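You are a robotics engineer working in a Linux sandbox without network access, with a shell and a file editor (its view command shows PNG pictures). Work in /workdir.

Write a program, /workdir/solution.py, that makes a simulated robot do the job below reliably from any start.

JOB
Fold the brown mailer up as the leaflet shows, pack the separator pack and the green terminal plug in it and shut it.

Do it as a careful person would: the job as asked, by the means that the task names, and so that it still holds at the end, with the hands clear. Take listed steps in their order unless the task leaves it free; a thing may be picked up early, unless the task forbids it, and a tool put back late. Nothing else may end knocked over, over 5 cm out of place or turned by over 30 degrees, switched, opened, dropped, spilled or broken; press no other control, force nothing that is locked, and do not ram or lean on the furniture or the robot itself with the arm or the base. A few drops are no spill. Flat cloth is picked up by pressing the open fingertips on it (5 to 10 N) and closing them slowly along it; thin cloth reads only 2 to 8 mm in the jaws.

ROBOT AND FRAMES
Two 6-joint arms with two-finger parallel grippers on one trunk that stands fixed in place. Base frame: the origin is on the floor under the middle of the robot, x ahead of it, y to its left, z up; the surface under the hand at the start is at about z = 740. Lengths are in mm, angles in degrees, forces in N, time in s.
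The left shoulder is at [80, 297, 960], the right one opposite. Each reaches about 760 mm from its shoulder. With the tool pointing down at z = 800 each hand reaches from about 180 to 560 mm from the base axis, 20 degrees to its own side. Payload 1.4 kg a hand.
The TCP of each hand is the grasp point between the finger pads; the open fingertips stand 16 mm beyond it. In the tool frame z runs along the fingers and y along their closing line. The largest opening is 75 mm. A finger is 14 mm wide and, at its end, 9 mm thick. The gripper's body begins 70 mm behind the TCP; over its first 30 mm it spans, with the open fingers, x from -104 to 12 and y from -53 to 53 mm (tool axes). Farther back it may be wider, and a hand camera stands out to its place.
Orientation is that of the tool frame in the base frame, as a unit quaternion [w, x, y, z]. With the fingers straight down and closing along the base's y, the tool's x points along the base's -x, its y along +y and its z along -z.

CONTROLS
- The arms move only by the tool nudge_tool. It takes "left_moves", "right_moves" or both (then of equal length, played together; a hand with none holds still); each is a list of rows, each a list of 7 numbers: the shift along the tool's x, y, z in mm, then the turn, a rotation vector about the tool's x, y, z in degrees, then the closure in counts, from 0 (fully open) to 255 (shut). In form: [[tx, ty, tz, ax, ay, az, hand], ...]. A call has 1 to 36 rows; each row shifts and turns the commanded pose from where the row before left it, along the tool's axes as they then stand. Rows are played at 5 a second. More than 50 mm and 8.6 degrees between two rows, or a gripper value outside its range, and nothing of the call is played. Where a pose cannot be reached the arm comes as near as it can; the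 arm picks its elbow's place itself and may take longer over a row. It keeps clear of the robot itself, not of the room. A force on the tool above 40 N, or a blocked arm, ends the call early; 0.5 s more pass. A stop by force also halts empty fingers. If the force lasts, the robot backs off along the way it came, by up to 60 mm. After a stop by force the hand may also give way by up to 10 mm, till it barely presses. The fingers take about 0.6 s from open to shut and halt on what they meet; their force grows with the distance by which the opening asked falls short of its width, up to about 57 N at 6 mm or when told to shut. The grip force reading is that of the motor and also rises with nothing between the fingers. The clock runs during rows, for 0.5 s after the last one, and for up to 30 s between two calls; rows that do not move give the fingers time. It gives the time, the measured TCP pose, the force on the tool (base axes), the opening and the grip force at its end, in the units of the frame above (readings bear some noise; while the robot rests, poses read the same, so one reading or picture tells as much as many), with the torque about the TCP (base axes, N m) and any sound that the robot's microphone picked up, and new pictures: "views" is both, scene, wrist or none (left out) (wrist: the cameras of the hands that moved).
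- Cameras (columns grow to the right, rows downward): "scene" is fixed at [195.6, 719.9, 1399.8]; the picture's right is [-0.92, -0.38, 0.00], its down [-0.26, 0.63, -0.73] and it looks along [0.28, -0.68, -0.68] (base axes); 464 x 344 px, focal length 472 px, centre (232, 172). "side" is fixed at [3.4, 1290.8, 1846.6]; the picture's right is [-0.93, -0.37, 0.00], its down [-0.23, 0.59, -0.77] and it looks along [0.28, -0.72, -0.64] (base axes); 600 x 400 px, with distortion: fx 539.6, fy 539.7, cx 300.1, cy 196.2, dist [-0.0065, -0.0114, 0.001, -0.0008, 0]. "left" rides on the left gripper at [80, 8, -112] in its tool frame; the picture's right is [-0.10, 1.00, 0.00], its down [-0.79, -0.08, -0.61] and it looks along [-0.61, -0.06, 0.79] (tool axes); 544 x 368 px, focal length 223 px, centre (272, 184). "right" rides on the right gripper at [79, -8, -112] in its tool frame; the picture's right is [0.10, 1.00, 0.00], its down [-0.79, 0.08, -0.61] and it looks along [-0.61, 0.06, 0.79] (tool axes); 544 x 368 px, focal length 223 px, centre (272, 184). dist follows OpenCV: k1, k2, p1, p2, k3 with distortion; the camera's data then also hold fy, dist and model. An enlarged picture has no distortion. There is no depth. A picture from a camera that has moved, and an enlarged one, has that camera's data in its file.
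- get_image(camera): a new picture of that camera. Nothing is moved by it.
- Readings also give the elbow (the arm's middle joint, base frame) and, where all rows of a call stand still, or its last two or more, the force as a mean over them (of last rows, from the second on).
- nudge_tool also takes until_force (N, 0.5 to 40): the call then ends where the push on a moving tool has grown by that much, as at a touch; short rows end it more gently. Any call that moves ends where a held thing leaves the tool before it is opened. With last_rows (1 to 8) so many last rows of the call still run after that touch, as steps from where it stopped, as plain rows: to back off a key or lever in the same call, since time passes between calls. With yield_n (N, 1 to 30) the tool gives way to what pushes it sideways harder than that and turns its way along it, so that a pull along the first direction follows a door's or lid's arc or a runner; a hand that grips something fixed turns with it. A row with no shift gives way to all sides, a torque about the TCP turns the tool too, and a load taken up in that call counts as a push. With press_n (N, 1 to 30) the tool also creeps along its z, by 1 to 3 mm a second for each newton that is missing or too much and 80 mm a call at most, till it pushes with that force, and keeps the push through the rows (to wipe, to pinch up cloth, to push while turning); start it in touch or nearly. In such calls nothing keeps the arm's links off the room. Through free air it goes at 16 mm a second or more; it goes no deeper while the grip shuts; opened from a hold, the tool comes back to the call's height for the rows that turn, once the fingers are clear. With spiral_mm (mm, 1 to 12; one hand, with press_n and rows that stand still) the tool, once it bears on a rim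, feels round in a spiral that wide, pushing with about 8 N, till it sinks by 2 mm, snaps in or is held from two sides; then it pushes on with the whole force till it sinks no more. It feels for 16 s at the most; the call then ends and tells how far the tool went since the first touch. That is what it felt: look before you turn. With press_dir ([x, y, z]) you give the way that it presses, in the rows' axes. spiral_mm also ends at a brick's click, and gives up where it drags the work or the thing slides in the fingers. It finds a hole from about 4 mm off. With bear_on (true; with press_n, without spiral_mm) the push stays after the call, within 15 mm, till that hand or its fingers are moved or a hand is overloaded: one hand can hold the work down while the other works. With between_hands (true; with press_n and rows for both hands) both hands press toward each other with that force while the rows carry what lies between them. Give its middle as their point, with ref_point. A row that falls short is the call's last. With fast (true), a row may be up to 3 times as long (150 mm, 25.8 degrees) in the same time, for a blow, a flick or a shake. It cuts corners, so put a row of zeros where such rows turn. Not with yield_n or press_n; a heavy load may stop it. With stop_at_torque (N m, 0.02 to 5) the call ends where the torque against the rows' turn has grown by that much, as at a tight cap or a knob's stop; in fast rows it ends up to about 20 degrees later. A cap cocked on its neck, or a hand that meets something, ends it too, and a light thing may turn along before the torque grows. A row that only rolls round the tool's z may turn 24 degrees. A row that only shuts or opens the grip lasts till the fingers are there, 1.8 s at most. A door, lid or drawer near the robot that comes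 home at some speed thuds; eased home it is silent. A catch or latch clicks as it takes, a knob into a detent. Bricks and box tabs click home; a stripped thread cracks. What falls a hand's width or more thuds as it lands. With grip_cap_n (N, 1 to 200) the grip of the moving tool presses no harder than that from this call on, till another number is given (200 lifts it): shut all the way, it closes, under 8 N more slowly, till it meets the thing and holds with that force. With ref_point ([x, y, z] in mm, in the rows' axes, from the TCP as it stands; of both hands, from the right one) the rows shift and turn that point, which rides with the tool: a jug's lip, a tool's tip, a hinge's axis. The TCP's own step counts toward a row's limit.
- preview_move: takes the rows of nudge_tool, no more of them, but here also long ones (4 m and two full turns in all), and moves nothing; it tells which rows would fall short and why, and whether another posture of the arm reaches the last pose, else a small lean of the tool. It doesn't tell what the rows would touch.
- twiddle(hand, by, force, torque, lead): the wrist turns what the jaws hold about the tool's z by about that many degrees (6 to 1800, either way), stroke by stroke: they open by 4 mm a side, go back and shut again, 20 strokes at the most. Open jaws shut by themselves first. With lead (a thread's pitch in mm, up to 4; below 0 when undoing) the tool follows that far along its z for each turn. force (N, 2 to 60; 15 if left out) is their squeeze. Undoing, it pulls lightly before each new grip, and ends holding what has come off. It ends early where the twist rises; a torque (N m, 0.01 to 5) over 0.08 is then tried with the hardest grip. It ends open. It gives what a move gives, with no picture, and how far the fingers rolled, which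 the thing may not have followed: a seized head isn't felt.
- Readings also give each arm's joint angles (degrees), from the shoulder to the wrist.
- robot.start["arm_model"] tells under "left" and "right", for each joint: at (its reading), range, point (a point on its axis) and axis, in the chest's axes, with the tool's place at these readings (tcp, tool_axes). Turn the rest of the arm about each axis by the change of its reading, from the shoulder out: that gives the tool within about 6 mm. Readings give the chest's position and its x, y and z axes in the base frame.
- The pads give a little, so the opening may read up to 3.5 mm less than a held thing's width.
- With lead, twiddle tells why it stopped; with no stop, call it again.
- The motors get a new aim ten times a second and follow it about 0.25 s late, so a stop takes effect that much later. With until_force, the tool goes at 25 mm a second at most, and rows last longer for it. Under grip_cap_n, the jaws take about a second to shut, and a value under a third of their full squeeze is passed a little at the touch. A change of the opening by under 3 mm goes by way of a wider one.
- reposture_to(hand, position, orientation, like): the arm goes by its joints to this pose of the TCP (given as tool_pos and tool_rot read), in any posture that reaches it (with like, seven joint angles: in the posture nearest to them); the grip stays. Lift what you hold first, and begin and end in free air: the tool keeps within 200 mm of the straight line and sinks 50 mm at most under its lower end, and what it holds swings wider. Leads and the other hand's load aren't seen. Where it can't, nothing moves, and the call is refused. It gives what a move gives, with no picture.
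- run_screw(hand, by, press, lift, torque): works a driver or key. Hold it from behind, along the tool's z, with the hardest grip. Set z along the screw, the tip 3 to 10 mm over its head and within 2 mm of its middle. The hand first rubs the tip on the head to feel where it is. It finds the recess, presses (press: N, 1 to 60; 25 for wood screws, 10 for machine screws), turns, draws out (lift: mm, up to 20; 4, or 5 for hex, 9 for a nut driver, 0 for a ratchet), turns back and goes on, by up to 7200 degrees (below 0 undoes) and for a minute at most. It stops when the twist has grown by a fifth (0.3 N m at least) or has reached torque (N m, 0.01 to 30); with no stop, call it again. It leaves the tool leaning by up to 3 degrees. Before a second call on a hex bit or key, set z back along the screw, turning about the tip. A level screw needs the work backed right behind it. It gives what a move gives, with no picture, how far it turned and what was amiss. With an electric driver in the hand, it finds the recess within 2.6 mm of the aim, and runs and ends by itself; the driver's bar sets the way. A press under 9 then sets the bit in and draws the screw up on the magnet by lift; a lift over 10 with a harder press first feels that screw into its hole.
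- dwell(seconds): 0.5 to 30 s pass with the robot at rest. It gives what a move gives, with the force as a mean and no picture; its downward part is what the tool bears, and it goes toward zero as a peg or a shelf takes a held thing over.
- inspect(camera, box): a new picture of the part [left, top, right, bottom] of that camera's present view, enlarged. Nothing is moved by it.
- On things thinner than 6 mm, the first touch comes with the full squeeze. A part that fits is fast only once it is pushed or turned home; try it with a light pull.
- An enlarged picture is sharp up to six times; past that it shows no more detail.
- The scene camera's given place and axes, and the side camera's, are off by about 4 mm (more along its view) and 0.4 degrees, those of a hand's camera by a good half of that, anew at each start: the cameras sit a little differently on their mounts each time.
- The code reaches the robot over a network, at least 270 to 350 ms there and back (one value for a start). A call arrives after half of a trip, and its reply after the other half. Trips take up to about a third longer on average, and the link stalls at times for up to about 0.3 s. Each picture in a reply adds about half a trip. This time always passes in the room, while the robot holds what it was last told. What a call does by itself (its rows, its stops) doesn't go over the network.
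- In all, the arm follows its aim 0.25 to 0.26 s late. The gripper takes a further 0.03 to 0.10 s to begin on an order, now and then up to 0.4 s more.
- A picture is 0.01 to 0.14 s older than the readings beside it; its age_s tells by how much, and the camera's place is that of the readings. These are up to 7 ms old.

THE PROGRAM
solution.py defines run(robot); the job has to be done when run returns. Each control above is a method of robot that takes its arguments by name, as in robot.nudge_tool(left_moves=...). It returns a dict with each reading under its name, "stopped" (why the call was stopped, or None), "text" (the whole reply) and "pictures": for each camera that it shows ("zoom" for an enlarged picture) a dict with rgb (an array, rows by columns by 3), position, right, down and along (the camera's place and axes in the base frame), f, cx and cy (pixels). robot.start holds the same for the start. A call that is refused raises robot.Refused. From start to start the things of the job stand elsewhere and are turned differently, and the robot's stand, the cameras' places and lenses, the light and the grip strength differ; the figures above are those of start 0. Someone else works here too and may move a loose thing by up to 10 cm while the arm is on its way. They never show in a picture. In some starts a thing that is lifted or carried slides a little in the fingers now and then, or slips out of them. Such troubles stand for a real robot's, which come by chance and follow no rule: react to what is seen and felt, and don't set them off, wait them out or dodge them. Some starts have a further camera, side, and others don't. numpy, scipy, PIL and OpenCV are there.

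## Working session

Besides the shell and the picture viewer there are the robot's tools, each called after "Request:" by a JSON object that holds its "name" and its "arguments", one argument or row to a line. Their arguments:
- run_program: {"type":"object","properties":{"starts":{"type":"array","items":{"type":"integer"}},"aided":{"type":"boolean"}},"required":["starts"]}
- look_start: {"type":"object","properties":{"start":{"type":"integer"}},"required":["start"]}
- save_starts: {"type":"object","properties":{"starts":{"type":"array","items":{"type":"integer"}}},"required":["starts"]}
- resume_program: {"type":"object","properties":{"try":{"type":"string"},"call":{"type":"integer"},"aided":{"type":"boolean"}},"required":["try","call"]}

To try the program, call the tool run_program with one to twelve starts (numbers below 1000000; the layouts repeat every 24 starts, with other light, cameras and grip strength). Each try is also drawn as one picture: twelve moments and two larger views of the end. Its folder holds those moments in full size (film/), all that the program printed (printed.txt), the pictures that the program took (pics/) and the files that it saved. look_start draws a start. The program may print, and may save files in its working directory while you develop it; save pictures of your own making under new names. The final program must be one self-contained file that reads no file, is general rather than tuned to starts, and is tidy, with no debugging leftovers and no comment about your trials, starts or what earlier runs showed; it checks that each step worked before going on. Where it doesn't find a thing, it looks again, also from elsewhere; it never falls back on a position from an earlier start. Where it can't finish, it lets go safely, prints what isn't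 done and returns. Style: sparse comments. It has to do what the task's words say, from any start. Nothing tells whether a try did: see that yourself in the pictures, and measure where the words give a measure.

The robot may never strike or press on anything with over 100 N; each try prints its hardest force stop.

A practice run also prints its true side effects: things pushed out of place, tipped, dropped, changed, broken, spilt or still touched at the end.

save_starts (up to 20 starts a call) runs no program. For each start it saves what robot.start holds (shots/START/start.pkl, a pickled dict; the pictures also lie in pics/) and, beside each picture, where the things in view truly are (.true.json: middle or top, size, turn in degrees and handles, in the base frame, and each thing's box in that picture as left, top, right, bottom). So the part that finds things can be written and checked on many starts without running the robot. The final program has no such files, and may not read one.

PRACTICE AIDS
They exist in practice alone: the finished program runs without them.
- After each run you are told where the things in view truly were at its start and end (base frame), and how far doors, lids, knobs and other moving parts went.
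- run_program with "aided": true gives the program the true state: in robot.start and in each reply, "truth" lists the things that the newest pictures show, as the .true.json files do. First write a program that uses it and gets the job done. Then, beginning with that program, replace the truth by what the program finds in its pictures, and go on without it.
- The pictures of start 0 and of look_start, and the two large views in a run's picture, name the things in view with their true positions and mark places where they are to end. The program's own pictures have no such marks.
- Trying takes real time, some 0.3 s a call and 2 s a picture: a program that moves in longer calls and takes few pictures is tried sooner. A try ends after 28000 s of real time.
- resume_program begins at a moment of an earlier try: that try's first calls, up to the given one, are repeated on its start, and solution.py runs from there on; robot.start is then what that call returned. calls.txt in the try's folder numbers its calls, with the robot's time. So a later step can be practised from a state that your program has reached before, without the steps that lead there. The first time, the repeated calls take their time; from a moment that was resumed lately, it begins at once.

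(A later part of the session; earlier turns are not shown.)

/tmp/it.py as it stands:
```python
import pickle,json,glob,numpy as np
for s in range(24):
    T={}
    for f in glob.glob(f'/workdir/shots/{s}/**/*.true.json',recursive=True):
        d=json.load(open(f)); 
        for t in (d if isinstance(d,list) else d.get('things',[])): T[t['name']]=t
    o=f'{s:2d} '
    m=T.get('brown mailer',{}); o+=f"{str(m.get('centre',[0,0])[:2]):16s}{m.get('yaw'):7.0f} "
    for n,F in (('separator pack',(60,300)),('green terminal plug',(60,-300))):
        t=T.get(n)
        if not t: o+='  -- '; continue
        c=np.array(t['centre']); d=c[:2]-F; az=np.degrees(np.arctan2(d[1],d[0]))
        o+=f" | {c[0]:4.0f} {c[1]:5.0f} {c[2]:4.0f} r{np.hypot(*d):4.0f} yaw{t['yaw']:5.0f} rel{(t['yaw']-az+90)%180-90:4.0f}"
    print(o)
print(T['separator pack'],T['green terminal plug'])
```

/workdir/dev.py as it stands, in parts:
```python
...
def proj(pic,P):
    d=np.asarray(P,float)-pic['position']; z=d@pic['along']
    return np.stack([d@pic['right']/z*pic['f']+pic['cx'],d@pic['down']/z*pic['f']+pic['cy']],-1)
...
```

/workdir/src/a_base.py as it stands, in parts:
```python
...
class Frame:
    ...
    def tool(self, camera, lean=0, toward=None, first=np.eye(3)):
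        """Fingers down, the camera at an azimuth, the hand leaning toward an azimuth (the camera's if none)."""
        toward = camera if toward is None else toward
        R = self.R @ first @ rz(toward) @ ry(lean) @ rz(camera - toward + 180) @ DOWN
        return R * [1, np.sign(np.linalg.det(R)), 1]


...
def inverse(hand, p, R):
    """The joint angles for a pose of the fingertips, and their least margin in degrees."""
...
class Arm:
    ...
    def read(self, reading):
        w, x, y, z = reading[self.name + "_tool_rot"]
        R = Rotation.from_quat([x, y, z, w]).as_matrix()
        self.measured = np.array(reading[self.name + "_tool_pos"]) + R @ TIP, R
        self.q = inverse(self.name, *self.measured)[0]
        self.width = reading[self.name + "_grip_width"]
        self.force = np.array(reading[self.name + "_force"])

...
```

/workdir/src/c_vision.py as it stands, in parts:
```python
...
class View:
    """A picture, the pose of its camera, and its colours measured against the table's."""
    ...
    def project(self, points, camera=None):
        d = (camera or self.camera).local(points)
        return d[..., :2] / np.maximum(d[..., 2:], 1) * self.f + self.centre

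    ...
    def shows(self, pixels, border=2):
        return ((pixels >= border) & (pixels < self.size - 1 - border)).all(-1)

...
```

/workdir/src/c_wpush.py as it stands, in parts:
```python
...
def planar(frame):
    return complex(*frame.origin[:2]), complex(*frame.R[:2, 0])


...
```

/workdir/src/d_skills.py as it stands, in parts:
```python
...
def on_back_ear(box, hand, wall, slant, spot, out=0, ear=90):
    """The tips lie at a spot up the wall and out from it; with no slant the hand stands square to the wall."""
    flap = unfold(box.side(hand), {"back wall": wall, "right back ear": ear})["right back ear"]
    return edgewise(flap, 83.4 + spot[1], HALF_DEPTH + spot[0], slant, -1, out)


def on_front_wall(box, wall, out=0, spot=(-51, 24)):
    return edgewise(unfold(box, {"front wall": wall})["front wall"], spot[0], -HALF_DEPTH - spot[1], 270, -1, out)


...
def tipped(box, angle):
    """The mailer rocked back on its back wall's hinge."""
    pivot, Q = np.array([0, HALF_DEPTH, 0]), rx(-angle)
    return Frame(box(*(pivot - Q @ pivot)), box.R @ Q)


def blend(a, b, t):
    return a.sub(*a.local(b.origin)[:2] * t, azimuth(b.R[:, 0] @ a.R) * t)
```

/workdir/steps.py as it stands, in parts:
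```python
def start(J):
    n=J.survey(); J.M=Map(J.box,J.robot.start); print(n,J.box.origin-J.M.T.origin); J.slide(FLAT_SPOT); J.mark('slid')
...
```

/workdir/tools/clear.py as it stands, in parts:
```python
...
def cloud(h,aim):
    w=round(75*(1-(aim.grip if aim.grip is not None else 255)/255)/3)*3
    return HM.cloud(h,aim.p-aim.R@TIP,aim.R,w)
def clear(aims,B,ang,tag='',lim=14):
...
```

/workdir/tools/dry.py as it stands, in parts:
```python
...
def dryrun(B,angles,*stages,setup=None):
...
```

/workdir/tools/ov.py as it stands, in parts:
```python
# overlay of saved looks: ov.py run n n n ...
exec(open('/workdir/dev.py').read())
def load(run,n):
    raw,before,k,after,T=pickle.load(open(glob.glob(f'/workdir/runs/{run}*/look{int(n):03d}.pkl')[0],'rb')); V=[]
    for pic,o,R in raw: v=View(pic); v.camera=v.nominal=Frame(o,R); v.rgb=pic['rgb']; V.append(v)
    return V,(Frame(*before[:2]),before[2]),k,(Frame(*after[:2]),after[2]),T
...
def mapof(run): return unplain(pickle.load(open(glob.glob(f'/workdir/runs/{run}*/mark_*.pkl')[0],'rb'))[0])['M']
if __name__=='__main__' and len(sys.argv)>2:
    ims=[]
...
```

View /workdir/start0/pics/000_scene.png

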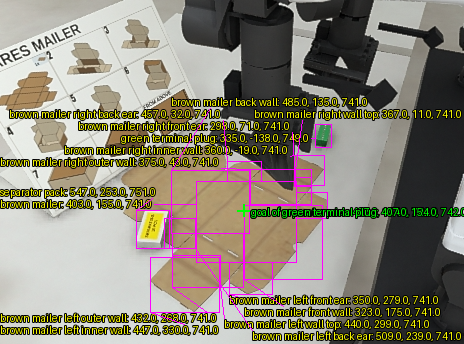

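```bash
cd /workdir; python3 /tmp/it.py; ls shots/0 shots/0/pics; cat > /tmp/m.py <<'E'
import pickle,cv2,numpy as np,sys
cam=sys.argv[1]; S=list(map(int,sys.argv[3:])); sc=float(sys.argv[2]); ims=[]
for s in S:
    p=pickle.load(open(f'/workdir/shots/{s}/start.pkl','rb'))['pictures']
    im=cv2.resize(p[cam]['rgb'],None,fx=sc,fy=sc,interpolation=cv2.INTER_AREA); cv2.putText(im,str(s),(4,18),0,.7,(255,0,0),2); ims.append(im)
cv2.imwrite('/workdir/view/a.png',np.vstack([np.hstack(ims[i:i+4]) for i in range(0,len(ims),4)])[...,::-1])
E
python3 /tmp/m.py scene 0.85 0 1 2 3 4 5 6 7 8 9 10 11; cp view/a.png view/b.png; python3 /tmp/m.py scene 0.85 12 13 14 15 16 17 18 19 20 21 22 23
```

```text
 0 [403.0, 155.0]     -104  |  547   253  751 r 489 yaw  -73 rel -67 |  335  -138  749 r 319 yaw   96 rel  65
 1 [434.0, -81.0]      -86  |  439   273  749 r 380 yaw  173 rel  -3 |  620  -382  749 r 566 yaw  138 rel -34
 2 [412.0, -16.0]       70  |  369   322  749 r 310 yaw -143 rel  33 |  483  -297  749 r 423 yaw   92 rel -88
 3 [353.0, -88.0]      -74  |  385   239  749 r 331 yaw  -57 rel -46 |  540  -348  749 r 482 yaw  -56 rel -50
 4 [442.0, -9.0]      -110  |  488   365  749 r 433 yaw  -32 rel -41 |  474  -227  749 r 420 yaw    5 rel  -5
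 5 [318.0, -19.0]       23  |  451   201  749 r 403 yaw  121 rel -45 |  334  -290  749 r 274 yaw   95 rel -87
 6 [440.0, -86.0]      -84  |  561   171  749 r 517 yaw -100 rel -86 |  341  -320  749 r 282 yaw -149 rel  35
 7 [469.0, -5.0]       144  |  357   368  749 r 305 yaw  137 rel -56 |  442  -306  749 r 382 yaw  157 rel -22
 8 [408.0, -68.0]     -111  |  403   297  749 r 343 yaw -116 rel  65 |  478  -288  749 r 418 yaw  170 rel -12
 9 [478.0, 61.0]       149  |  482   275  749 r 423 yaw  154 rel -23 |  466  -331  749 r 407 yaw  -19 rel -15
10 [431.0, 133.0]     -126  |  579   369  749 r 524 yaw   26 rel  18 |  475  -260  749 r 417 yaw   25 rel  19
11 [427.0, -28.0]      -70  |  687   191  749 r 636 yaw  114 rel -56 |  574  -177  749 r 529 yaw  101 rel  88
12 [404.0, -66.0]      -88  |  494   114  749 r 472 yaw  -82 rel -59 |  329  -353  749 r 274 yaw  175 rel   6
13 [311.0, 144.0]      -92  |  467   443  749 r 431 yaw -107 rel  54 |  278  -158  749 r 260 yaw  115 rel  82
14 [349.0, 155.0]     -113  |  586   332  749 r 527 yaw    3 rel  -0 |  217  -340  749 r 162 yaw  -12 rel   2
15 [376.0, 51.0]      -115  |  512   228  751 r 458 yaw -118 rel  71 |  455  -203  749 r 407 yaw   51 rel  37
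16 [391.0, -41.0]      -38  |  679   243  749 r 622 yaw   -7 rel  -2 |  613  -309  749 r 553 yaw  112 rel -67
17 [427.0, 86.0]      -104  |  342   308  749 r 282 yaw -118 rel  60 |  618  -188  749 r 569 yaw  -70 rel -81
18 [347.0, 98.0]       -65  |  449   315  750 r 389 yaw -180 rel  -2 |  551  -166  749 r 509 yaw   94 rel  79
19 [278.0, -4.0]      -104  |  525   357  749 r 468 yaw  -48 rel -55 |  595  -185  749 r 547 yaw  -51 rel -63
20 [335.0, 25.0]      -115  |  410   242  750 r 355 yaw   92 rel -79 |  443  -221  749 r 391 yaw   31 rel  19
21 [473.0, -40.0]     -157  |  456   230  749 r 402 yaw   46 rel  56 |  451  -345  749 r 394 yaw   -5 rel   2
22 [365.0, -53.0]      -98  |  488   231  749 r 434 yaw  111 rel -60 |  605  -225  749 r 550 yaw  -74 rel -82
23 [370.0, 41.0]      -117  |  644   263  749 r 585 yaw  162 rel -14 |  621  -227  749 r 566 yaw  -92 rel  81
{'name': 'separator pack', 'centre': [644.0, 263.0, 749.0], 'size': [72.0, 44.0, 18.0], 'yaw': 162.0, 'tilt': 0, 'foot_top_z': [740.0, 758.0]} {'name': 'green terminal plug', 'centre': [621.0, -227.0, 749.0], 'size': [61.0, 24.0, 18.0], 'yaw': -92.0, 'tilt': 0, 'foot_top_z': [740.0, 758.0]}
shots/0:
pics
start.pkl

shots/0/pics:
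000_left.json
000_left.png
000_left.true.json
000_right.json
000_right.png
000_right.true.json
000_scene.json
000_scene.png
000_scene.true.json
000_side.json
000_side.png
000_side.true.json
```

View /workdir/view/b.png

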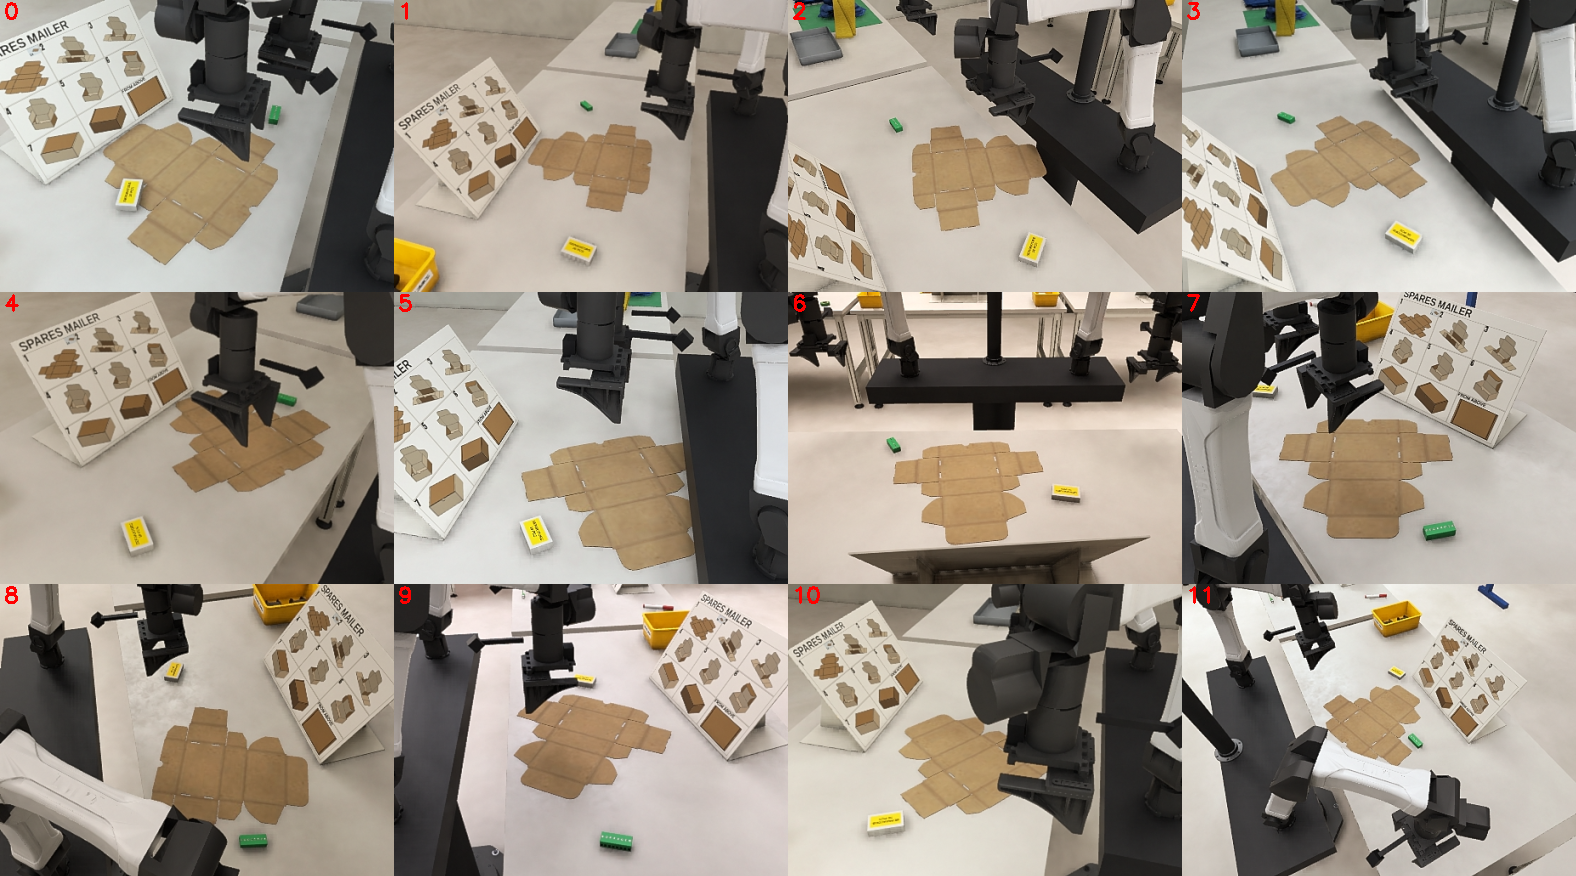

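View /workdir/view/a.png

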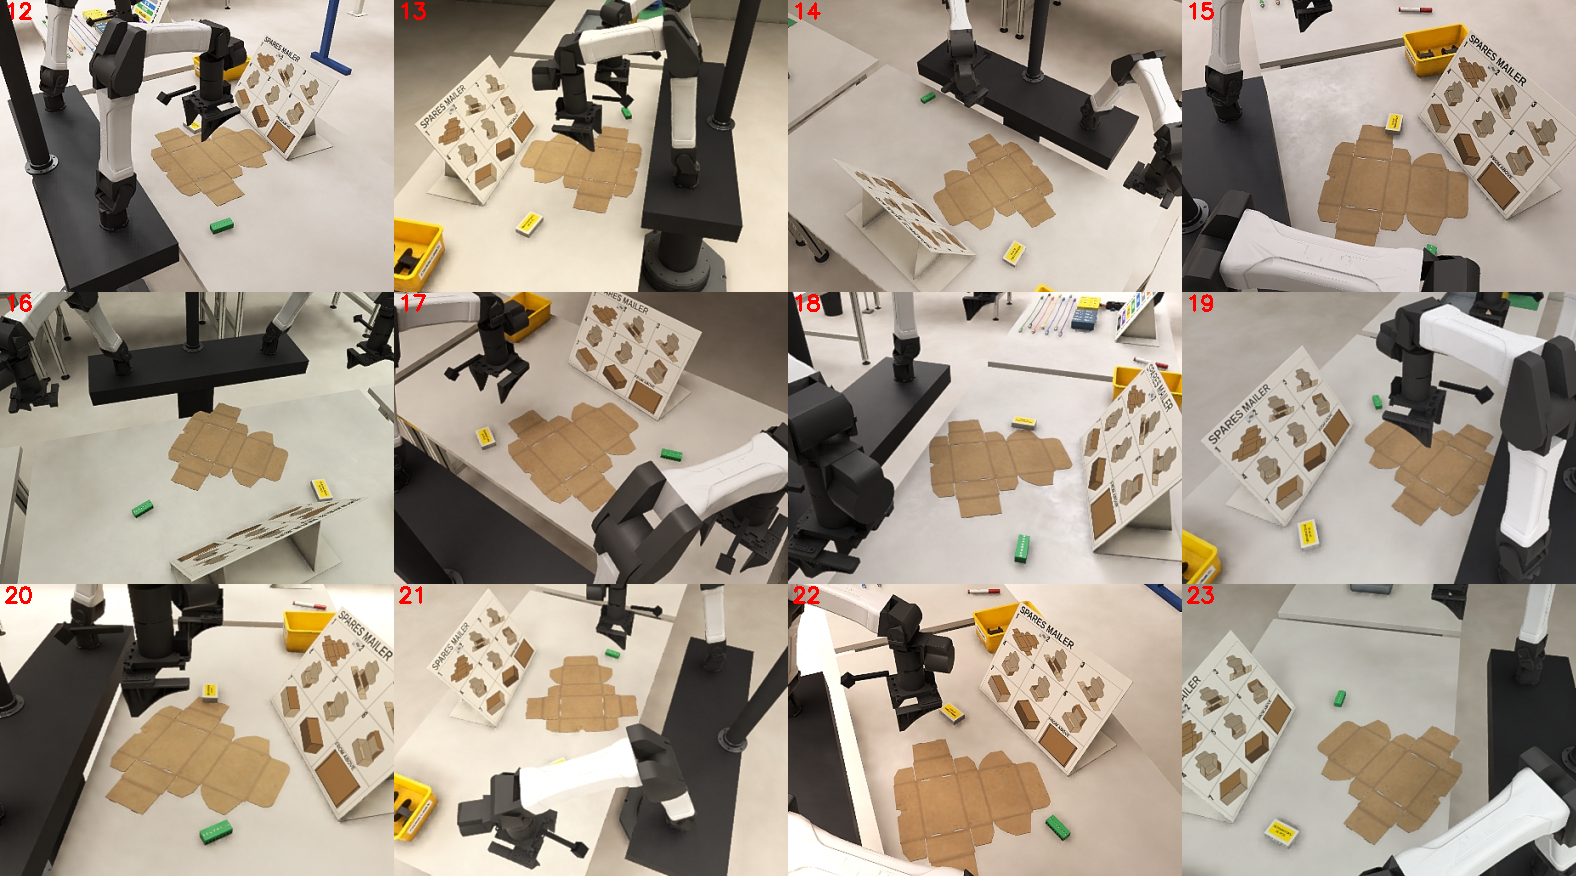

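```bash
cd /workdir; cat > /tmp/pl.py <<'E'
exec(open('/workdir/dev.py').read())
S=list(map(int,sys.argv[1:])); ims=[]
for s in S:
    p=pickle.load(open(f'/workdir/shots/{s}/start.pkl','rb'))['pictures']
    pic=p['scene']; c=2.5
    y,x=np.meshgrid(np.arange(520,-480,-c),np.arange(900,100,-c))
    P=np.dstack([x,y,np.full(x.shape,740.)]); px=proj(pic,P).astype(np.float32)-.5
    im=cv2.remap(pic['rgb'],px[...,0],px[...,1],cv2.INTER_LINEAR)
    f=lambda X,Y:(int((520-Y)/c),int((900-X)/c))
    for X in range(200,900,100): cv2.line(im,f(X,520),f(X,-480),(0,0,255) if X==600 else (120,120,255),1)
    for Y in range(-400,500,200): cv2.line(im,f(100,Y),f(900,Y),(120,120,255),1)
    H=[FLAT_SPOT(h.real,h.imag,0) for h in BLANK_HULL]; cv2.polylines(im,[np.array([f(*h[:2]) for h in H])],True,(255,0,0),1)
    cv2.putText(im,str(s),(4,18),0,.7,(255,0,0),2); ims.append(im)
cv2.imwrite('/workdir/view/a.png',np.vstack([np.hstack(ims[i:i+4]) for i in range(0,len(ims),4)])[...,::-1])
E
python3 /tmp/pl.py 0 1 2 3 4 5 6 7 8 9 10 11; cp view/a.png view/b.png; python3 /tmp/pl.py 12 13 14 15 16 17 18 19 20 21 22 23
```

```text
(no output)
```

View /workdir/view/b.png

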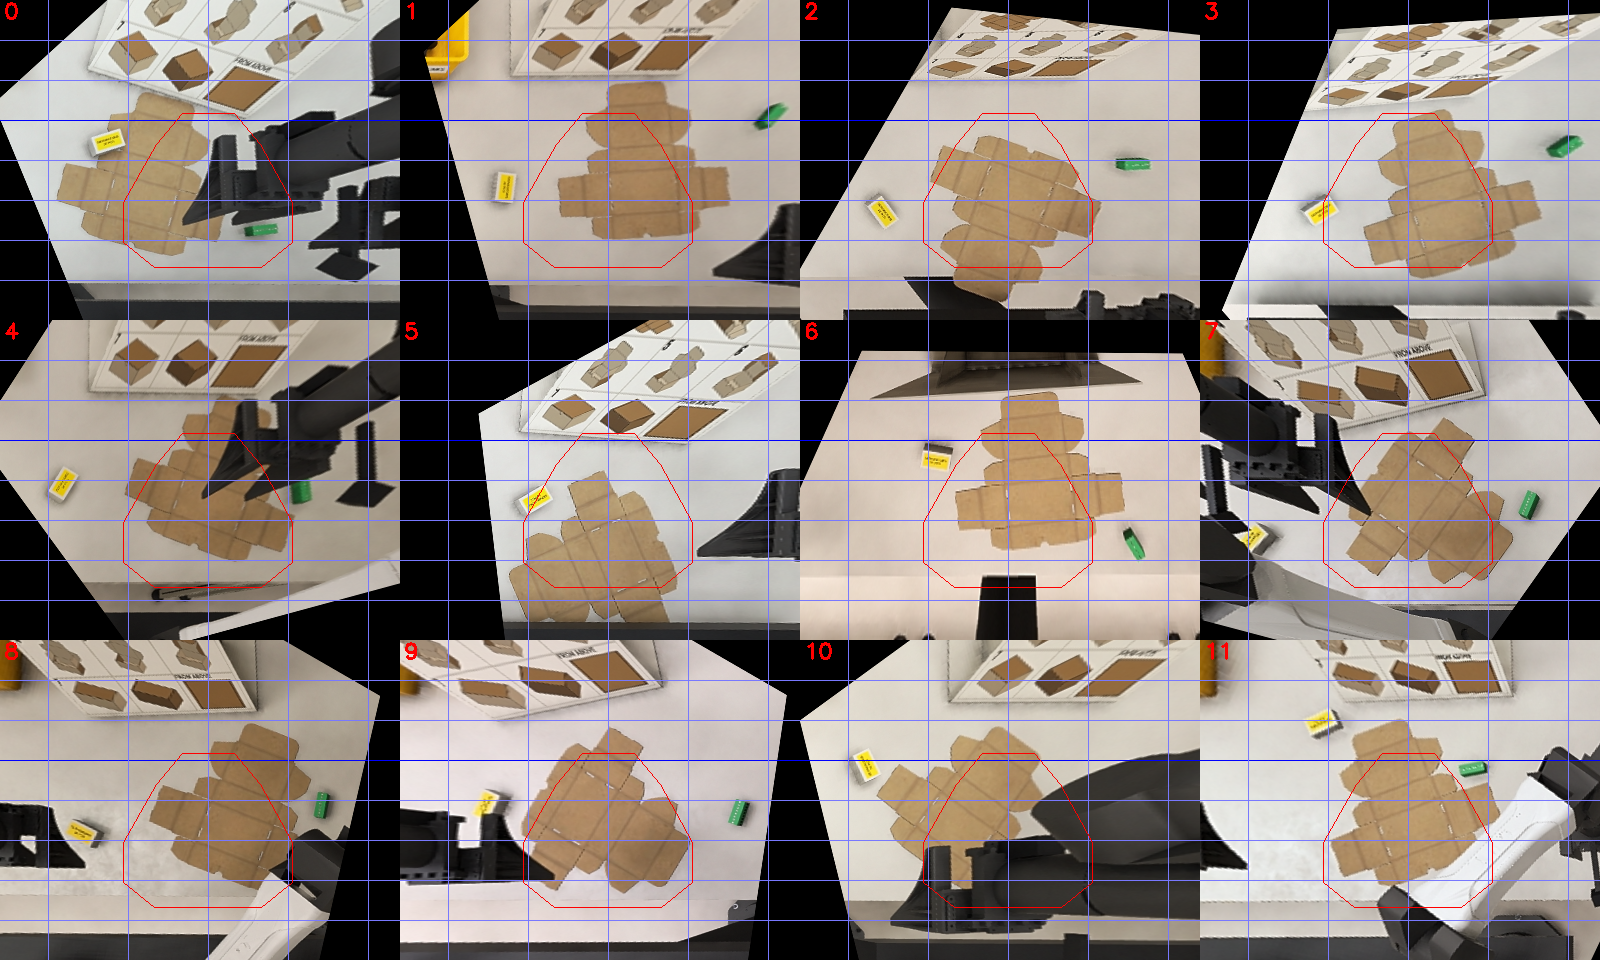

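View /workdir/view/a.png

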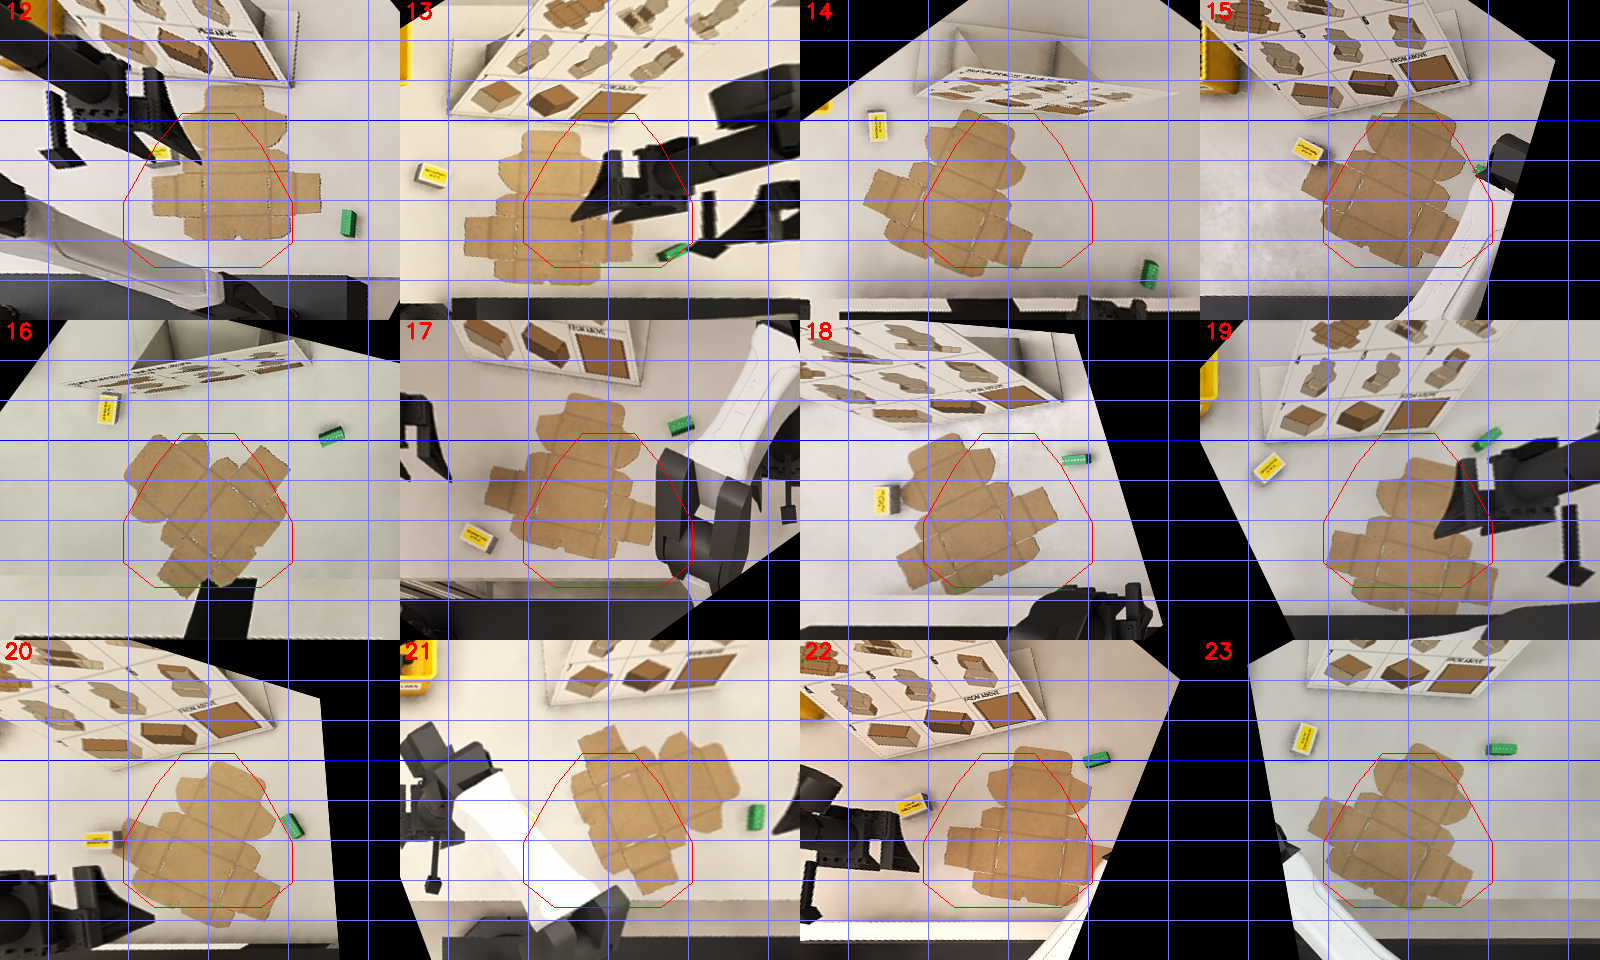

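```bash
cd /workdir; cat hand.py; cat tools/clear.py; cat /tmp/t.py
```

```text
from lib import *
from scipy.spatial import cKDTree, ConvexHull
def boxv(x,y,z): return np.array([(a,b,c) for a in x for b in y for c in z],float)
def cylv(c,ax,r,l0,l1,n=12):
    ax=unit(ax); u=unit(np.cross(ax,[.3,.5,.8])); v=np.cross(ax,u)
    return np.array([c+ax*l+r*(u*np.cos(a)+v*np.sin(a)) for l in (l0,l1) for a in np.arange(n)*2*np.pi/n])
def finger_parts():
    tip=np.array([(6,0,16),(-5,0,16),(6,4,16),(-5,4,16),(8,0,-10),(-27,0,-10),(8,9,-10),(-27,8,-10)],float)
    mid=np.array([(8,0,-10),(-27,0,-10),(8,9,-10),(-27,8,-10),(10,0,-45),(-58,0,-45),(10,26,-45),(-58,14,-45)],float)
    top=np.array([(10,0,-45),(-58,0,-45),(10,26,-45),(-58,14,-45),(11,0,-68),(-92,0,-60),(-92,0,-68),(11,32,-58),(11,32,-68),(-92,18,-60),(-92,18,-68)],float)
    return [tip,mid,top]
def hand_parts(h,w):
    P={}
    for s in (1,-1):
        for i,f in enumerate(finger_parts()): P[f'f{i}{"+-"[s<0]}']=(f+[0,w/2,0])*[1,s,1]
    P['body']=boxv((-104,12),(-53,53),(-100,-70)); P['motor']=cylv(np.array([-44.,0,0]),[0,0,1],29,-195,-100)
    P['lug']=boxv((-102,-72),(-16,16),(-125,-100))
    cy=8 if h=='left' else -8
    P['cam']=boxv((-13,13),(-13,13),(-24,0))@Ry(-37.6).T+[80,cy,-112]; P['stick']=boxv((-5,80),(cy-4,cy+4),(-128,-120))
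    return P
def surf(V,step=5):
    out=[]
    for t in V[ConvexHull(V).simplices]:
        n=int(max(np.linalg.norm(t-np.roll(t,1,0),axis=1))/step)+1
        i,j=np.mgrid[:n+1,:n+1]; m=i+j<=n; a,b=i[m]/n,j[m]/n
        out.append(t[0]+a[:,None]*(t[1]-t[0])+b[:,None]*(t[2]-t[0]))
    out=np.vstack(out); return out[np.unique(np.round(out/(step*.6)),axis=0,return_index=True)[1]]
_c={}
def cloud(h,p,R,w=0,arm=True):
    if (h,w) not in _c:
        P=hand_parts(h,w); S={k:surf(v) for k,v in P.items()}; _c[h,w]=np.vstack(list(S.values())),np.concatenate([[k]*len(v) for k,v in S.items()])
    X,L=_c[h,w]; X=X@R.T+p
    if arm:
        q=ik(h,p,R)[0]; _,_,ps,ax=fk(h,q,True); a5=ax[4]*SIGN[h][4]
        for n,V in (('j5',cylv(ps[4],a5,30,28,75)),('j4',cylv(ps[3],ax[3],32,-35,35)),('l4',cylv(ps[4]+a5*50,ps[3]-ps[4],28,0,85)),('fore',cylv(ps[3],ps[2]+unit(np.cross(ps[3]-ps[2],ax[3]))*60-ps[3],28,0,250))):
            S=surf(V,9); X=np.vstack([X,S]); L=np.r_[L,[n]*len(S)]
    return X,L
def gap(A,B):
    d,i=cKDTree(A[0]).query(B[0]); j=np.argmin(d); return d[j],A[1][i[j]],B[1][j]
import sys; sys.path.insert(0,'/workdir')
import hand as HM
exec(open('/workdir/dev.py').read())
from scipy.spatial import cKDTree
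def panel_dist(X,F,outline):
    L=F.local(X); P=np.array(outline,float); a=P; b=np.roll(P,-1,0); d=b-a
    t=np.clip(((L[:,None,:2]-a)*d).sum(2)/(d*d).sum(1),0,1); e=np.linalg.norm(L[:,None,:2]-a-t[...,None]*d,axis=2).min(1)
    y=L[:,1:2]; ins=(((a[:,1]>y)!=(b[:,1]>y))&(L[:,:1]<a[:,0]+(y-a[:,1])*d[:,0]/np.where(d[:,1]==0,1e-9,d[:,1]))).sum(1)%2==1
    return np.hypot(np.where(ins,0,e),L[:,2])
def cloud(h,aim):
    w=round(75*(1-(aim.grip if aim.grip is not None else 255)/255)/3)*3
    return HM.cloud(h,aim.p-aim.R@TIP,aim.R,w)
def clear(aims,B,ang,tag='',lim=14):
    Fs=unfold(B,ang); C={h:cloud(h,a) for h,a in aims.items()}; out=[]
    for h,a in aims.items():
        q,m=inverse(h,a.p,a.R); X,L=C[h]; s=f'{h[0]} m{m:.0f} q{q.round().astype(int).tolist()}'
        low=X[:,2]<872
        if low.any() and X[low,0].min()<190: s+=f' BAR{X[low,0].min():.0f}'
        nt=~np.char.startswith(L,'f0'); i=np.argmin(X[nt,2])
        if X[nt,2][i]<752: s+=f' table:{X[nt,2][i]-740:.0f}{L[nt][i]}'
        for n,p in PANELS.items():
            d=panel_dist(X,Fs[n],p.outline); i=np.argmin(d)
            if d[i]<lim: s+=f' {short(n)}:{d[i]:.0f}{L[i]}'
        out.append(s)
    if len(C)==2: g=HM.gap(C['left'],C['right']); out.append(f'gap {g[0]:.0f} {g[1]} {g[2]}')
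    print(tag,' | '.join(out))
def draw(aims,B,ang,sc=1.3):
    Fs=unfold(B,ang); ims=[]
    for ax in ((0,1),(0,2),(1,2)):
        im=np.full((440,520,3),255,np.uint8); c=np.array([260,260 if ax[1]==1 else 420])
        f=lambda X:(B.local(np.array(X))[:,ax]*[sc,-sc]+c).round().astype(np.int32)
        for h,a in aims.items():
            for p in f(cloud(h,a)[0]): cv2.circle(im,tuple(map(int,p)),0,(90,90,200) if h=='left' else (90,170,90))
        for n,p in PANELS.items(): cv2.polylines(im,[f([Fs[n](x,y,0) for x,y in p.outline])],True,(160,80,0),1,cv2.LINE_AA)
        ims.append(im)
    return np.hstack(ims)
def save(*ims):
    cv2.imwrite('/workdir/view/a.png',np.vstack(ims)[...,::-1])
def both(**k): return {f'{h} {n.replace("_"," ")}':v for n,v in k.items() for h in HANDS}
exec(open('/workdir/tools/dry.py').read())
def setup(J): J.watch_front(); J.arms.go('left',Aim(J.box(-110,-70,150),J.box.tool(270,60,225)),swing=True)
dryrun(TUCK_SPOT,{**both(back_ear=90,front_ear=90,inner_wall=90,outer_wall=90,wall_top=90,lid_wing=95),'back wall':86,'front wall':87,"lid":30,'tuck flap':52},shut,setup=setup)
```

```bash
cd /workdir; cat > tools/lay.py <<'E'
import json,glob
def layout(s):
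    T={}
    for f in glob.glob(f'/workdir/shots/{s}/**/*.true.json',recursive=True):
        d=json.load(open(f))
        for t in (d if isinstance(d,list) else d.get('things',[])): T[t['name']]=t
    return {n:WORLD.sub(*T[n]['centre'][:2],T[n]['yaw']) for n in ('brown mailer','separator pack','green terminal plug')}
E
cat > /tmp/g.py <<'E'
exec(open('/workdir/tools/clear.py').read()); exec(open('/workdir/tools/lay.py').read())
for lean in (0,10,20,30,40,45,50):
    print(lean,max(r for r in range(400,750,2) if inverse('left',WORLD(60+r,300,4),WORLD.tool(180,lean))[1]>6),end=' | ')
print()
def ok(h,a):
    m=inverse(h,a.p,a.R)[1]
    if m<7: return False
    X,L=cloud(h,a); low=X[:,2]<872
    return not(low.any() and X[low,0].min()<178)
for s in range(24):
    L=layout(s); o=f'{s:2d}'
    for n,h in (('separator pack','left'),('green terminal plug','right')):
        F=L[n]; C=[]
        for cam in (0,180,90,270):
            for skew in (0,10,-10,20,-20,30,-30):
                if cam%180 and (h=='left' or abs(skew)>10): continue
                for lean in (30,20,40,10,0,45,-10,-20):
                    C.append((abs(skew)*2+abs(lean-30)/10+(15 if cam%180 else 0),cam,skew,lean))
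        for c,cam,skew,lean in sorted(C):
            R=F.tool(cam+skew,lean)
            if all(ok(h,Aim(F(0,0,4)+d,R,0)) for d in (0,50*UP-30*R[:,2])): o+=f' | r{np.hypot(*(F.origin-FOOT[h])[:2]):4.0f} cam{cam:4d} skew{skew:4d} lean{lean:4d}'; break
        else: o+=' | NONE'
    print(o)
E
python3 /tmp/g.py
```

```text
0 484 | 10 528 | 20 574 | 30 618 | 40 660 | 45 678 | 50 696 | 
 0 | r 489 cam 180 skew   0 lean  30 | r 319 cam 180 skew   0 lean  30
 1 | r 380 cam   0 skew   0 lean  30 | r 566 cam   0 skew   0 lean  30
 2 | r 310 cam   0 skew   0 lean  30 | r 423 cam   0 skew   0 lean  30
 3 | r 331 cam 180 skew   0 lean  30 | r 482 cam 180 skew   0 lean  30
 4 | r 433 cam 180 skew   0 lean  30 | r 420 cam 180 skew   0 lean  30
 5 | r 403 cam   0 skew   0 lean  30 | r 274 cam   0 skew   0 lean  30
 6 | r 517 cam 180 skew  10 lean  30 | r 282 cam   0 skew   0 lean  30
 7 | r 305 cam   0 skew   0 lean  30 | r 382 cam   0 skew   0 lean  30
 8 | r 343 cam   0 skew   0 lean  30 | r 418 cam   0 skew   0 lean  30
 9 | r 423 cam   0 skew   0 lean  30 | r 407 cam 180 skew   0 lean  30
10 | r 524 cam 180 skew   0 lean  30 | r 417 cam 180 skew   0 lean  30
11 | r 636 cam   0 skew  20 lean  45 | r 529 cam  90 skew   0 lean  30
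12 | r 472 cam 180 skew   0 lean  30 | r 274 cam   0 skew   0 lean  20
13 | r 431 cam   0 skew   0 lean  30 | r 260 cam 180 skew   0 lean  30
14 | r 527 cam 180 skew   0 lean  30 | r 162 cam 180 skew   0 lean -10
15 | r 458 cam   0 skew   0 lean  30 | r 407 cam 180 skew   0 lean  30
16 | r 622 cam 180 skew   0 lean  40 | r 553 cam   0 skew   0 lean  40
17 | r 282 cam   0 skew   0 lean  30 | r 569 cam 270 skew   0 lean  30
18 | r 389 cam   0 skew   0 lean  30 | r 509 cam 180 skew   0 lean  30
19 | r 468 cam 180 skew   0 lean  30 | r 547 cam 180 skew   0 lean  30
20 | r 355 cam   0 skew   0 lean  30 | r 391 cam 180 skew   0 lean  30
21 | r 402 cam 180 skew   0 lean  30 | r 394 cam 180 skew   0 lean  30
22 | r 434 cam   0 skew   0 lean  30 | r 550 cam 270 skew   0 lean  30
23 | r 585 cam   0 skew   0 lean  30 | r 566 cam 270 skew   0 lean  30
```

```bash
cd /workdir; cat > /tmp/c.py <<'E'
exec(open('/workdir/dev.py').read()); exec(open('/workdir/tools/lay.py').read())
import os
print(sorted(map(int,os.listdir('shots'))))
ims=[]
for s in range(24):
    st=pickle.load(open(f'/workdir/shots/{s}/start.pkl','rb')); L=layout(s); o=f'{s:2d}'
    for cam,n in (('left','separator pack'),('right','green terminal plug'),('scene','separator pack'),('scene','green terminal plug')):
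        pic=st['pictures'][cam]; v=View(pic); c=v.project(L[n](0,0,18))
        if not v.shows(c,5): o+=' | --'; continue
        x,y=c.astype(int); w=np.s_[max(y-30,0):y+30,max(x-30,0):x+30]
        m=(v.green[w]>0.3)&(v.light[w]>-1.6)
        if m.sum()<10: o+=' | none'; continue
        o+=f' | {m.sum():4d} w{np.median(v.warm[w][m]):5.2f} g{np.median(v.green[w][m]):5.2f} l{np.median(v.light[w][m]):5.2f}'
        if cam!='scene': ims.append(cv2.resize(cv2.getRectSubPix(pic['rgb'],(70,70),tuple(map(float,c))),(140,140),interpolation=cv2.INTER_CUBIC))
    print(o)
while len(ims)%10: ims.append(ims[0]*0)
cv2.imwrite('/workdir/view/a.png',np.vstack([np.hstack(ims[i:i+10]) for i in range(0,len(ims),10)])[...,::-1])
E
python3 /tmp/c.py
```

```text
[0, 1, 2, 3, 4, 5, 6, 7, 8, 9, 10, 11, 12, 13, 14, 15, 16, 17, 18, 19, 20, 21, 22, 23]
 0 |  265 w 1.55 g 0.69 l-0.54 |  770 w-0.29 g 0.59 l-0.73 |  414 w 1.69 g 0.76 l-0.52 |  221 w-0.24 g 0.57 l-0.81
 1 |  369 w 1.43 g 0.64 l-0.45 |  214 w-0.21 g 0.49 l-0.57 |  388 w 1.76 g 0.78 l-0.53 |   90 w-0.24 g 0.57 l-0.75
 2 |  750 w 1.48 g 0.67 l-0.53 | none |  413 w 1.51 g 0.67 l-0.45 |  148 w-0.28 g 0.57 l-0.64
 3 |  416 w 1.62 g 0.70 l-0.58 |  242 w-0.27 g 0.53 l-0.71 |  409 w 1.59 g 0.69 l-0.49 |  161 w-0.31 g 0.61 l-0.84
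 4 |  545 w 1.64 g 0.72 l-0.52 |  438 w-0.23 g 0.55 l-0.61 |  561 w 2.10 g 0.95 l-0.67 |  225 w-0.25 g 0.64 l-1.05
 5 |  368 w 1.36 g 0.60 l-0.46 |  916 w-0.28 g 0.59 l-0.78 |  531 w 1.60 g 0.74 l-0.54 | none
 6 | none |  466 w-0.31 g 0.61 l-0.66 |  223 w 1.33 g 0.59 l-0.40 |  154 w-0.25 g 0.56 l-0.59
 7 |  961 w 1.52 g 0.68 l-0.54 |  567 w-0.30 g 0.60 l-0.67 |  105 w 0.99 g 0.42 l-0.31 |  578 w-0.27 g 0.57 l-0.61
 8 |  632 w 1.72 g 0.73 l-0.59 | none |  150 w 1.27 g 0.51 l-0.44 |  409 w-0.25 g 0.62 l-0.85
 9 |  385 w 1.58 g 0.70 l-0.56 |  589 w-0.27 g 0.60 l-0.66 |   82 w 1.04 g 0.44 l-0.35 |  439 w-0.30 g 0.53 l-0.61
10 |  162 w 1.41 g 0.62 l-0.45 |  632 w-0.31 g 0.65 l-0.72 |  410 w 1.51 g 0.69 l-0.45 | none
11 |  130 w 1.24 g 0.60 l-0.45 |  236 w-0.20 g 0.51 l-0.55 |   56 w 1.20 g 0.51 l-0.47 |  133 w-0.18 g 0.47 l-0.58
12 |  438 w 1.94 g 0.88 l-0.72 |  895 w-0.27 g 0.55 l-0.52 |   49 w 1.02 g 0.46 l-0.43 |  254 w-0.25 g 0.53 l-0.62
13 |  241 w 1.35 g 0.60 l-0.56 |  967 w-0.31 g 0.57 l-0.54 |  225 w 1.41 g 0.66 l-0.48 |   93 w-0.24 g 0.57 l-0.76
14 | none |  946 w-0.34 g 0.71 l-0.85 |  227 w 1.20 g 0.54 l-0.41 |  119 w-0.19 g 0.57 l-1.01
15 |  310 w 1.83 g 0.80 l-0.68 |  204 w-0.19 g 0.44 l-0.48 |  183 w 1.33 g 0.55 l-0.43 |   99 w-0.19 g 0.47 l-0.70
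16 | none | none |  195 w 1.33 g 0.56 l-0.38 |  228 w-0.25 g 0.49 l-0.52
17 | 1439 w 1.42 g 0.62 l-0.45 | none |  182 w 1.68 g 0.74 l-0.58 |  232 w-0.28 g 0.61 l-0.63
18 |  113 w 1.35 g 0.60 l-0.56 | none |   82 w 1.07 g 0.47 l-0.38 |  308 w-0.25 g 0.46 l-0.52
19 |  161 w 1.34 g 0.59 l-0.49 | none |  346 w 1.79 g 0.80 l-0.57 |  127 w-0.24 g 0.57 l-0.66
20 |  742 w 1.59 g 0.73 l-0.59 |  415 w-0.21 g 0.54 l-0.55 |  143 w 1.75 g 0.76 l-0.72 |  525 w-0.22 g 0.55 l-0.68
21 |  518 w 1.85 g 0.83 l-0.64 |  737 w-0.29 g 0.61 l-0.59 | none |  105 w-0.19 g 0.53 l-0.74
22 |  278 w 1.86 g 0.82 l-0.69 | none |  188 w 1.65 g 0.61 l-0.75 |  376 w-0.19 g 0.64 l-0.89
23 | none | none |  386 w 1.98 g 0.87 l-0.72 |  177 w-0.23 g 0.59 l-0.75
```

View /workdir/view/a.png

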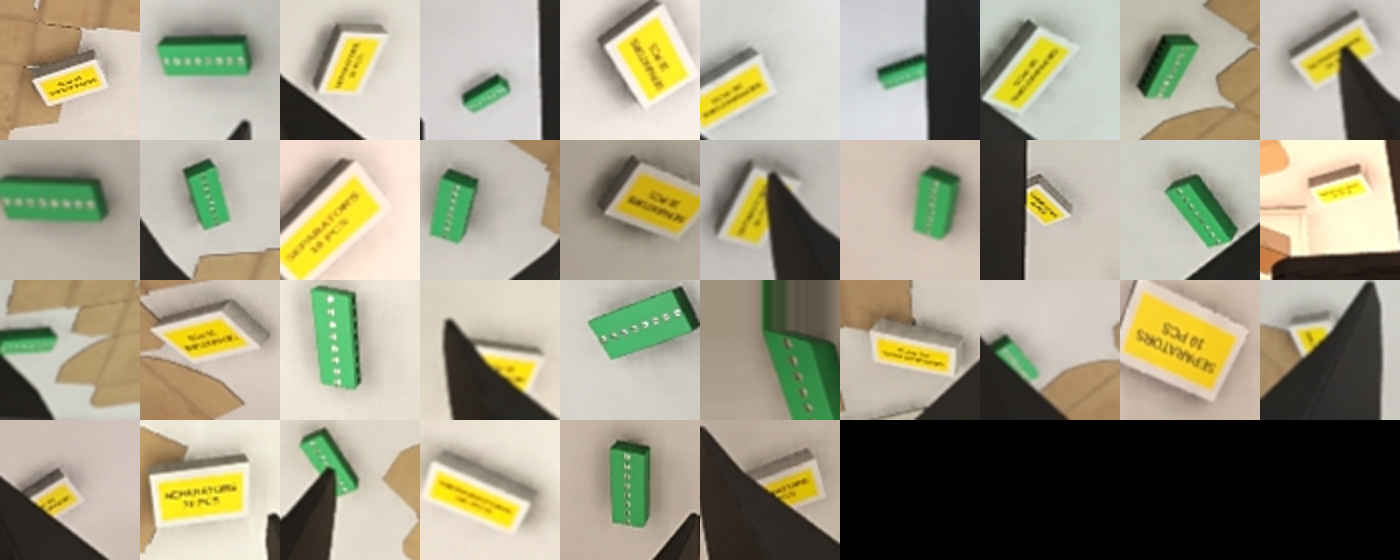

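```bash
cd /workdir; cat > /tmp/t2.py <<'E'
exec(open('/workdir/tools/dry.py').read())
FLAT_SPOT=WORLD.sub(float(sys.argv[1]),0,-90); PASS_SPOT=WORLD.sub(*map(float,sys.argv[2:5]))
dryrun(FLAT_SPOT,{},flat,ears,front)
E
time python3 /tmp/t2.py 344 385 -10 -135; echo; python3 /tmp/t2.py 312 352 -10 -135
```

```text
DRY ['front:16', 'tip_back:162']  {'rmargin': 7}
MARK pried 89
MARK ears 146
MARK tipped 199
MARK front 276
DRY ['front:17', 'turn_front_ear:208']  {'r:f1--rfe': 0}
DRY ['front:17', 'turn_front_ear:210']  {'r:f2--rfe': 0}
MARK fear 293

DRY ['flat:7', 'pry:107']  {'lBAR': 176}
DRY ['flat:7', 'pry:109']  {'lBAR': 153}
DRY ['flat:7', 'pry:119']  {'lBAR': 155}
DRY ['flat:7', 'pry:107']  {'rBAR': 176}
DRY ['flat:7', 'pry:109']  {'rBAR': 153}
DRY ['flat:7', 'pry:119']  {'rBAR': 155}
TROUBLE the right hand cannot reach [315. -91. 762.] ['front:16', 'tip_back:162', 'commands:222']
MARK pried 89
MARK ears 146
TROUBLE the right hand cannot reach [315. -91. 762.] ['front:16', 'tip_back:162', 'commands:222']
real	1m55.756s
user	1m49.140s
sys	0m0.324s
```

```bash
cd /workdir; cat > /tmp/p.py <<'E'
exec(open('/workdir/tools/clear.py').read())
def barx(h,a):
    X,L=HM.cloud(h,a.p-a.R@TIP,a.R,36,arm=False); low=X[:,2]<872
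    return X[low,0].min() if low.any() else 999
def lim(h,a):
    q,m=inverse(h,a.p,a.R); k=np.minimum(q-JOINT_LOW,JOINT_HIGH-q); return m,int(k.argmin())+1
def ev(P,slant=33,top=90):
    r=[on_back_ear(P,'right',w,slant,EAR_SPOT) for w in (0,45,top)]+[on_back_ear(P,'right',0,3,EAR_SPOT),on_back_ear(P,'right',0,10,EAR_SPOT,90)]
    l=[on_front_wall(tipped(P,47),0,o) for o in (0,75)]+[on_front_wall(tipped(blend(P,BEND_SPOT,t/2),47*(1-t)),90*t) for t in (.3,.6,1)]
    mr=min((*lim('right',a),i) for i,a in enumerate(r)); ml=min((*lim('left',a),i) for i,a in enumerate(l))
    at,hd=planar(P); H=at+hd*BLANK_HULL; i=H.real.argmax()
    return f"R m{mr[0]:.0f} j{mr[1]} i{mr[2]} bar{min(barx('right',a) for a in r):.0f} | L m{ml[0]:.0f} j{ml[1]} i{ml[2]} bar{min(barx('left',a) for a in l):.0f} | far {H[i].real:.0f},{H[i].imag:.0f}"
if __name__=='__main__':
  for x,y,w in ((385,-10,-135),(345,-10,-135),(345,40,-135),(345,80,-135),(370,-10,-150),(370,40,-150),(370,80,-150),(325,0,-120),(325,50,-120),(325,90,-120),(360,60,-143),(310,50,-105),(310,0,-90)):
    print(x,y,w,ev(WORLD.sub(x,y,w)))
E
python3 /tmp/p.py
```

```text
385 -10 -135 R m7 j6 i2 bar209 | L m25 j6 i1 bar234 | far 623,-156
345 -10 -135 R m-2 j6 i2 bar169 | L m23 j3 i1 bar201 | far 583,-156
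345 40 -135 R m-7 j6 i2 bar169 | L m17 j3 i1 bar201 | far 583,-106
345 80 -135 R m-10 j6 i2 bar169 | L m13 j6 i1 bar201 | far 583,-66
370 -10 -150 R m-19 j6 i2 bar207 | L m6 j6 i1 bar224 | far 580,-114
370 40 -150 R m-23 j6 i2 bar207 | L m-4 j6 i1 bar224 | far 580,-64
370 80 -150 R m-25 j6 i2 bar207 | L m-14 j6 i1 bar224 | far 580,-24
325 0 -120 R m22 j4 i0 bar148 | L m24 j3 i1 bar177 | far 593,-80
325 50 -120 R m15 j6 i2 bar148 | L m16 j3 i1 bar177 | far 593,-30
325 90 -120 R m11 j6 i2 bar148 | L m10 j3 i0 bar177 | far 593,10
360 60 -143 R m-17 j6 i2 bar190 | L m3 j6 i1 bar216 | far 581,-17
310 50 -105 R m3 j4 i0 bar143 | L m22 j3 i0 bar161 | far 590,42
310 0 -90 R m-20 j4 i0 bar166 | L m45 j5 i1 bar170 | far 582,-65
```

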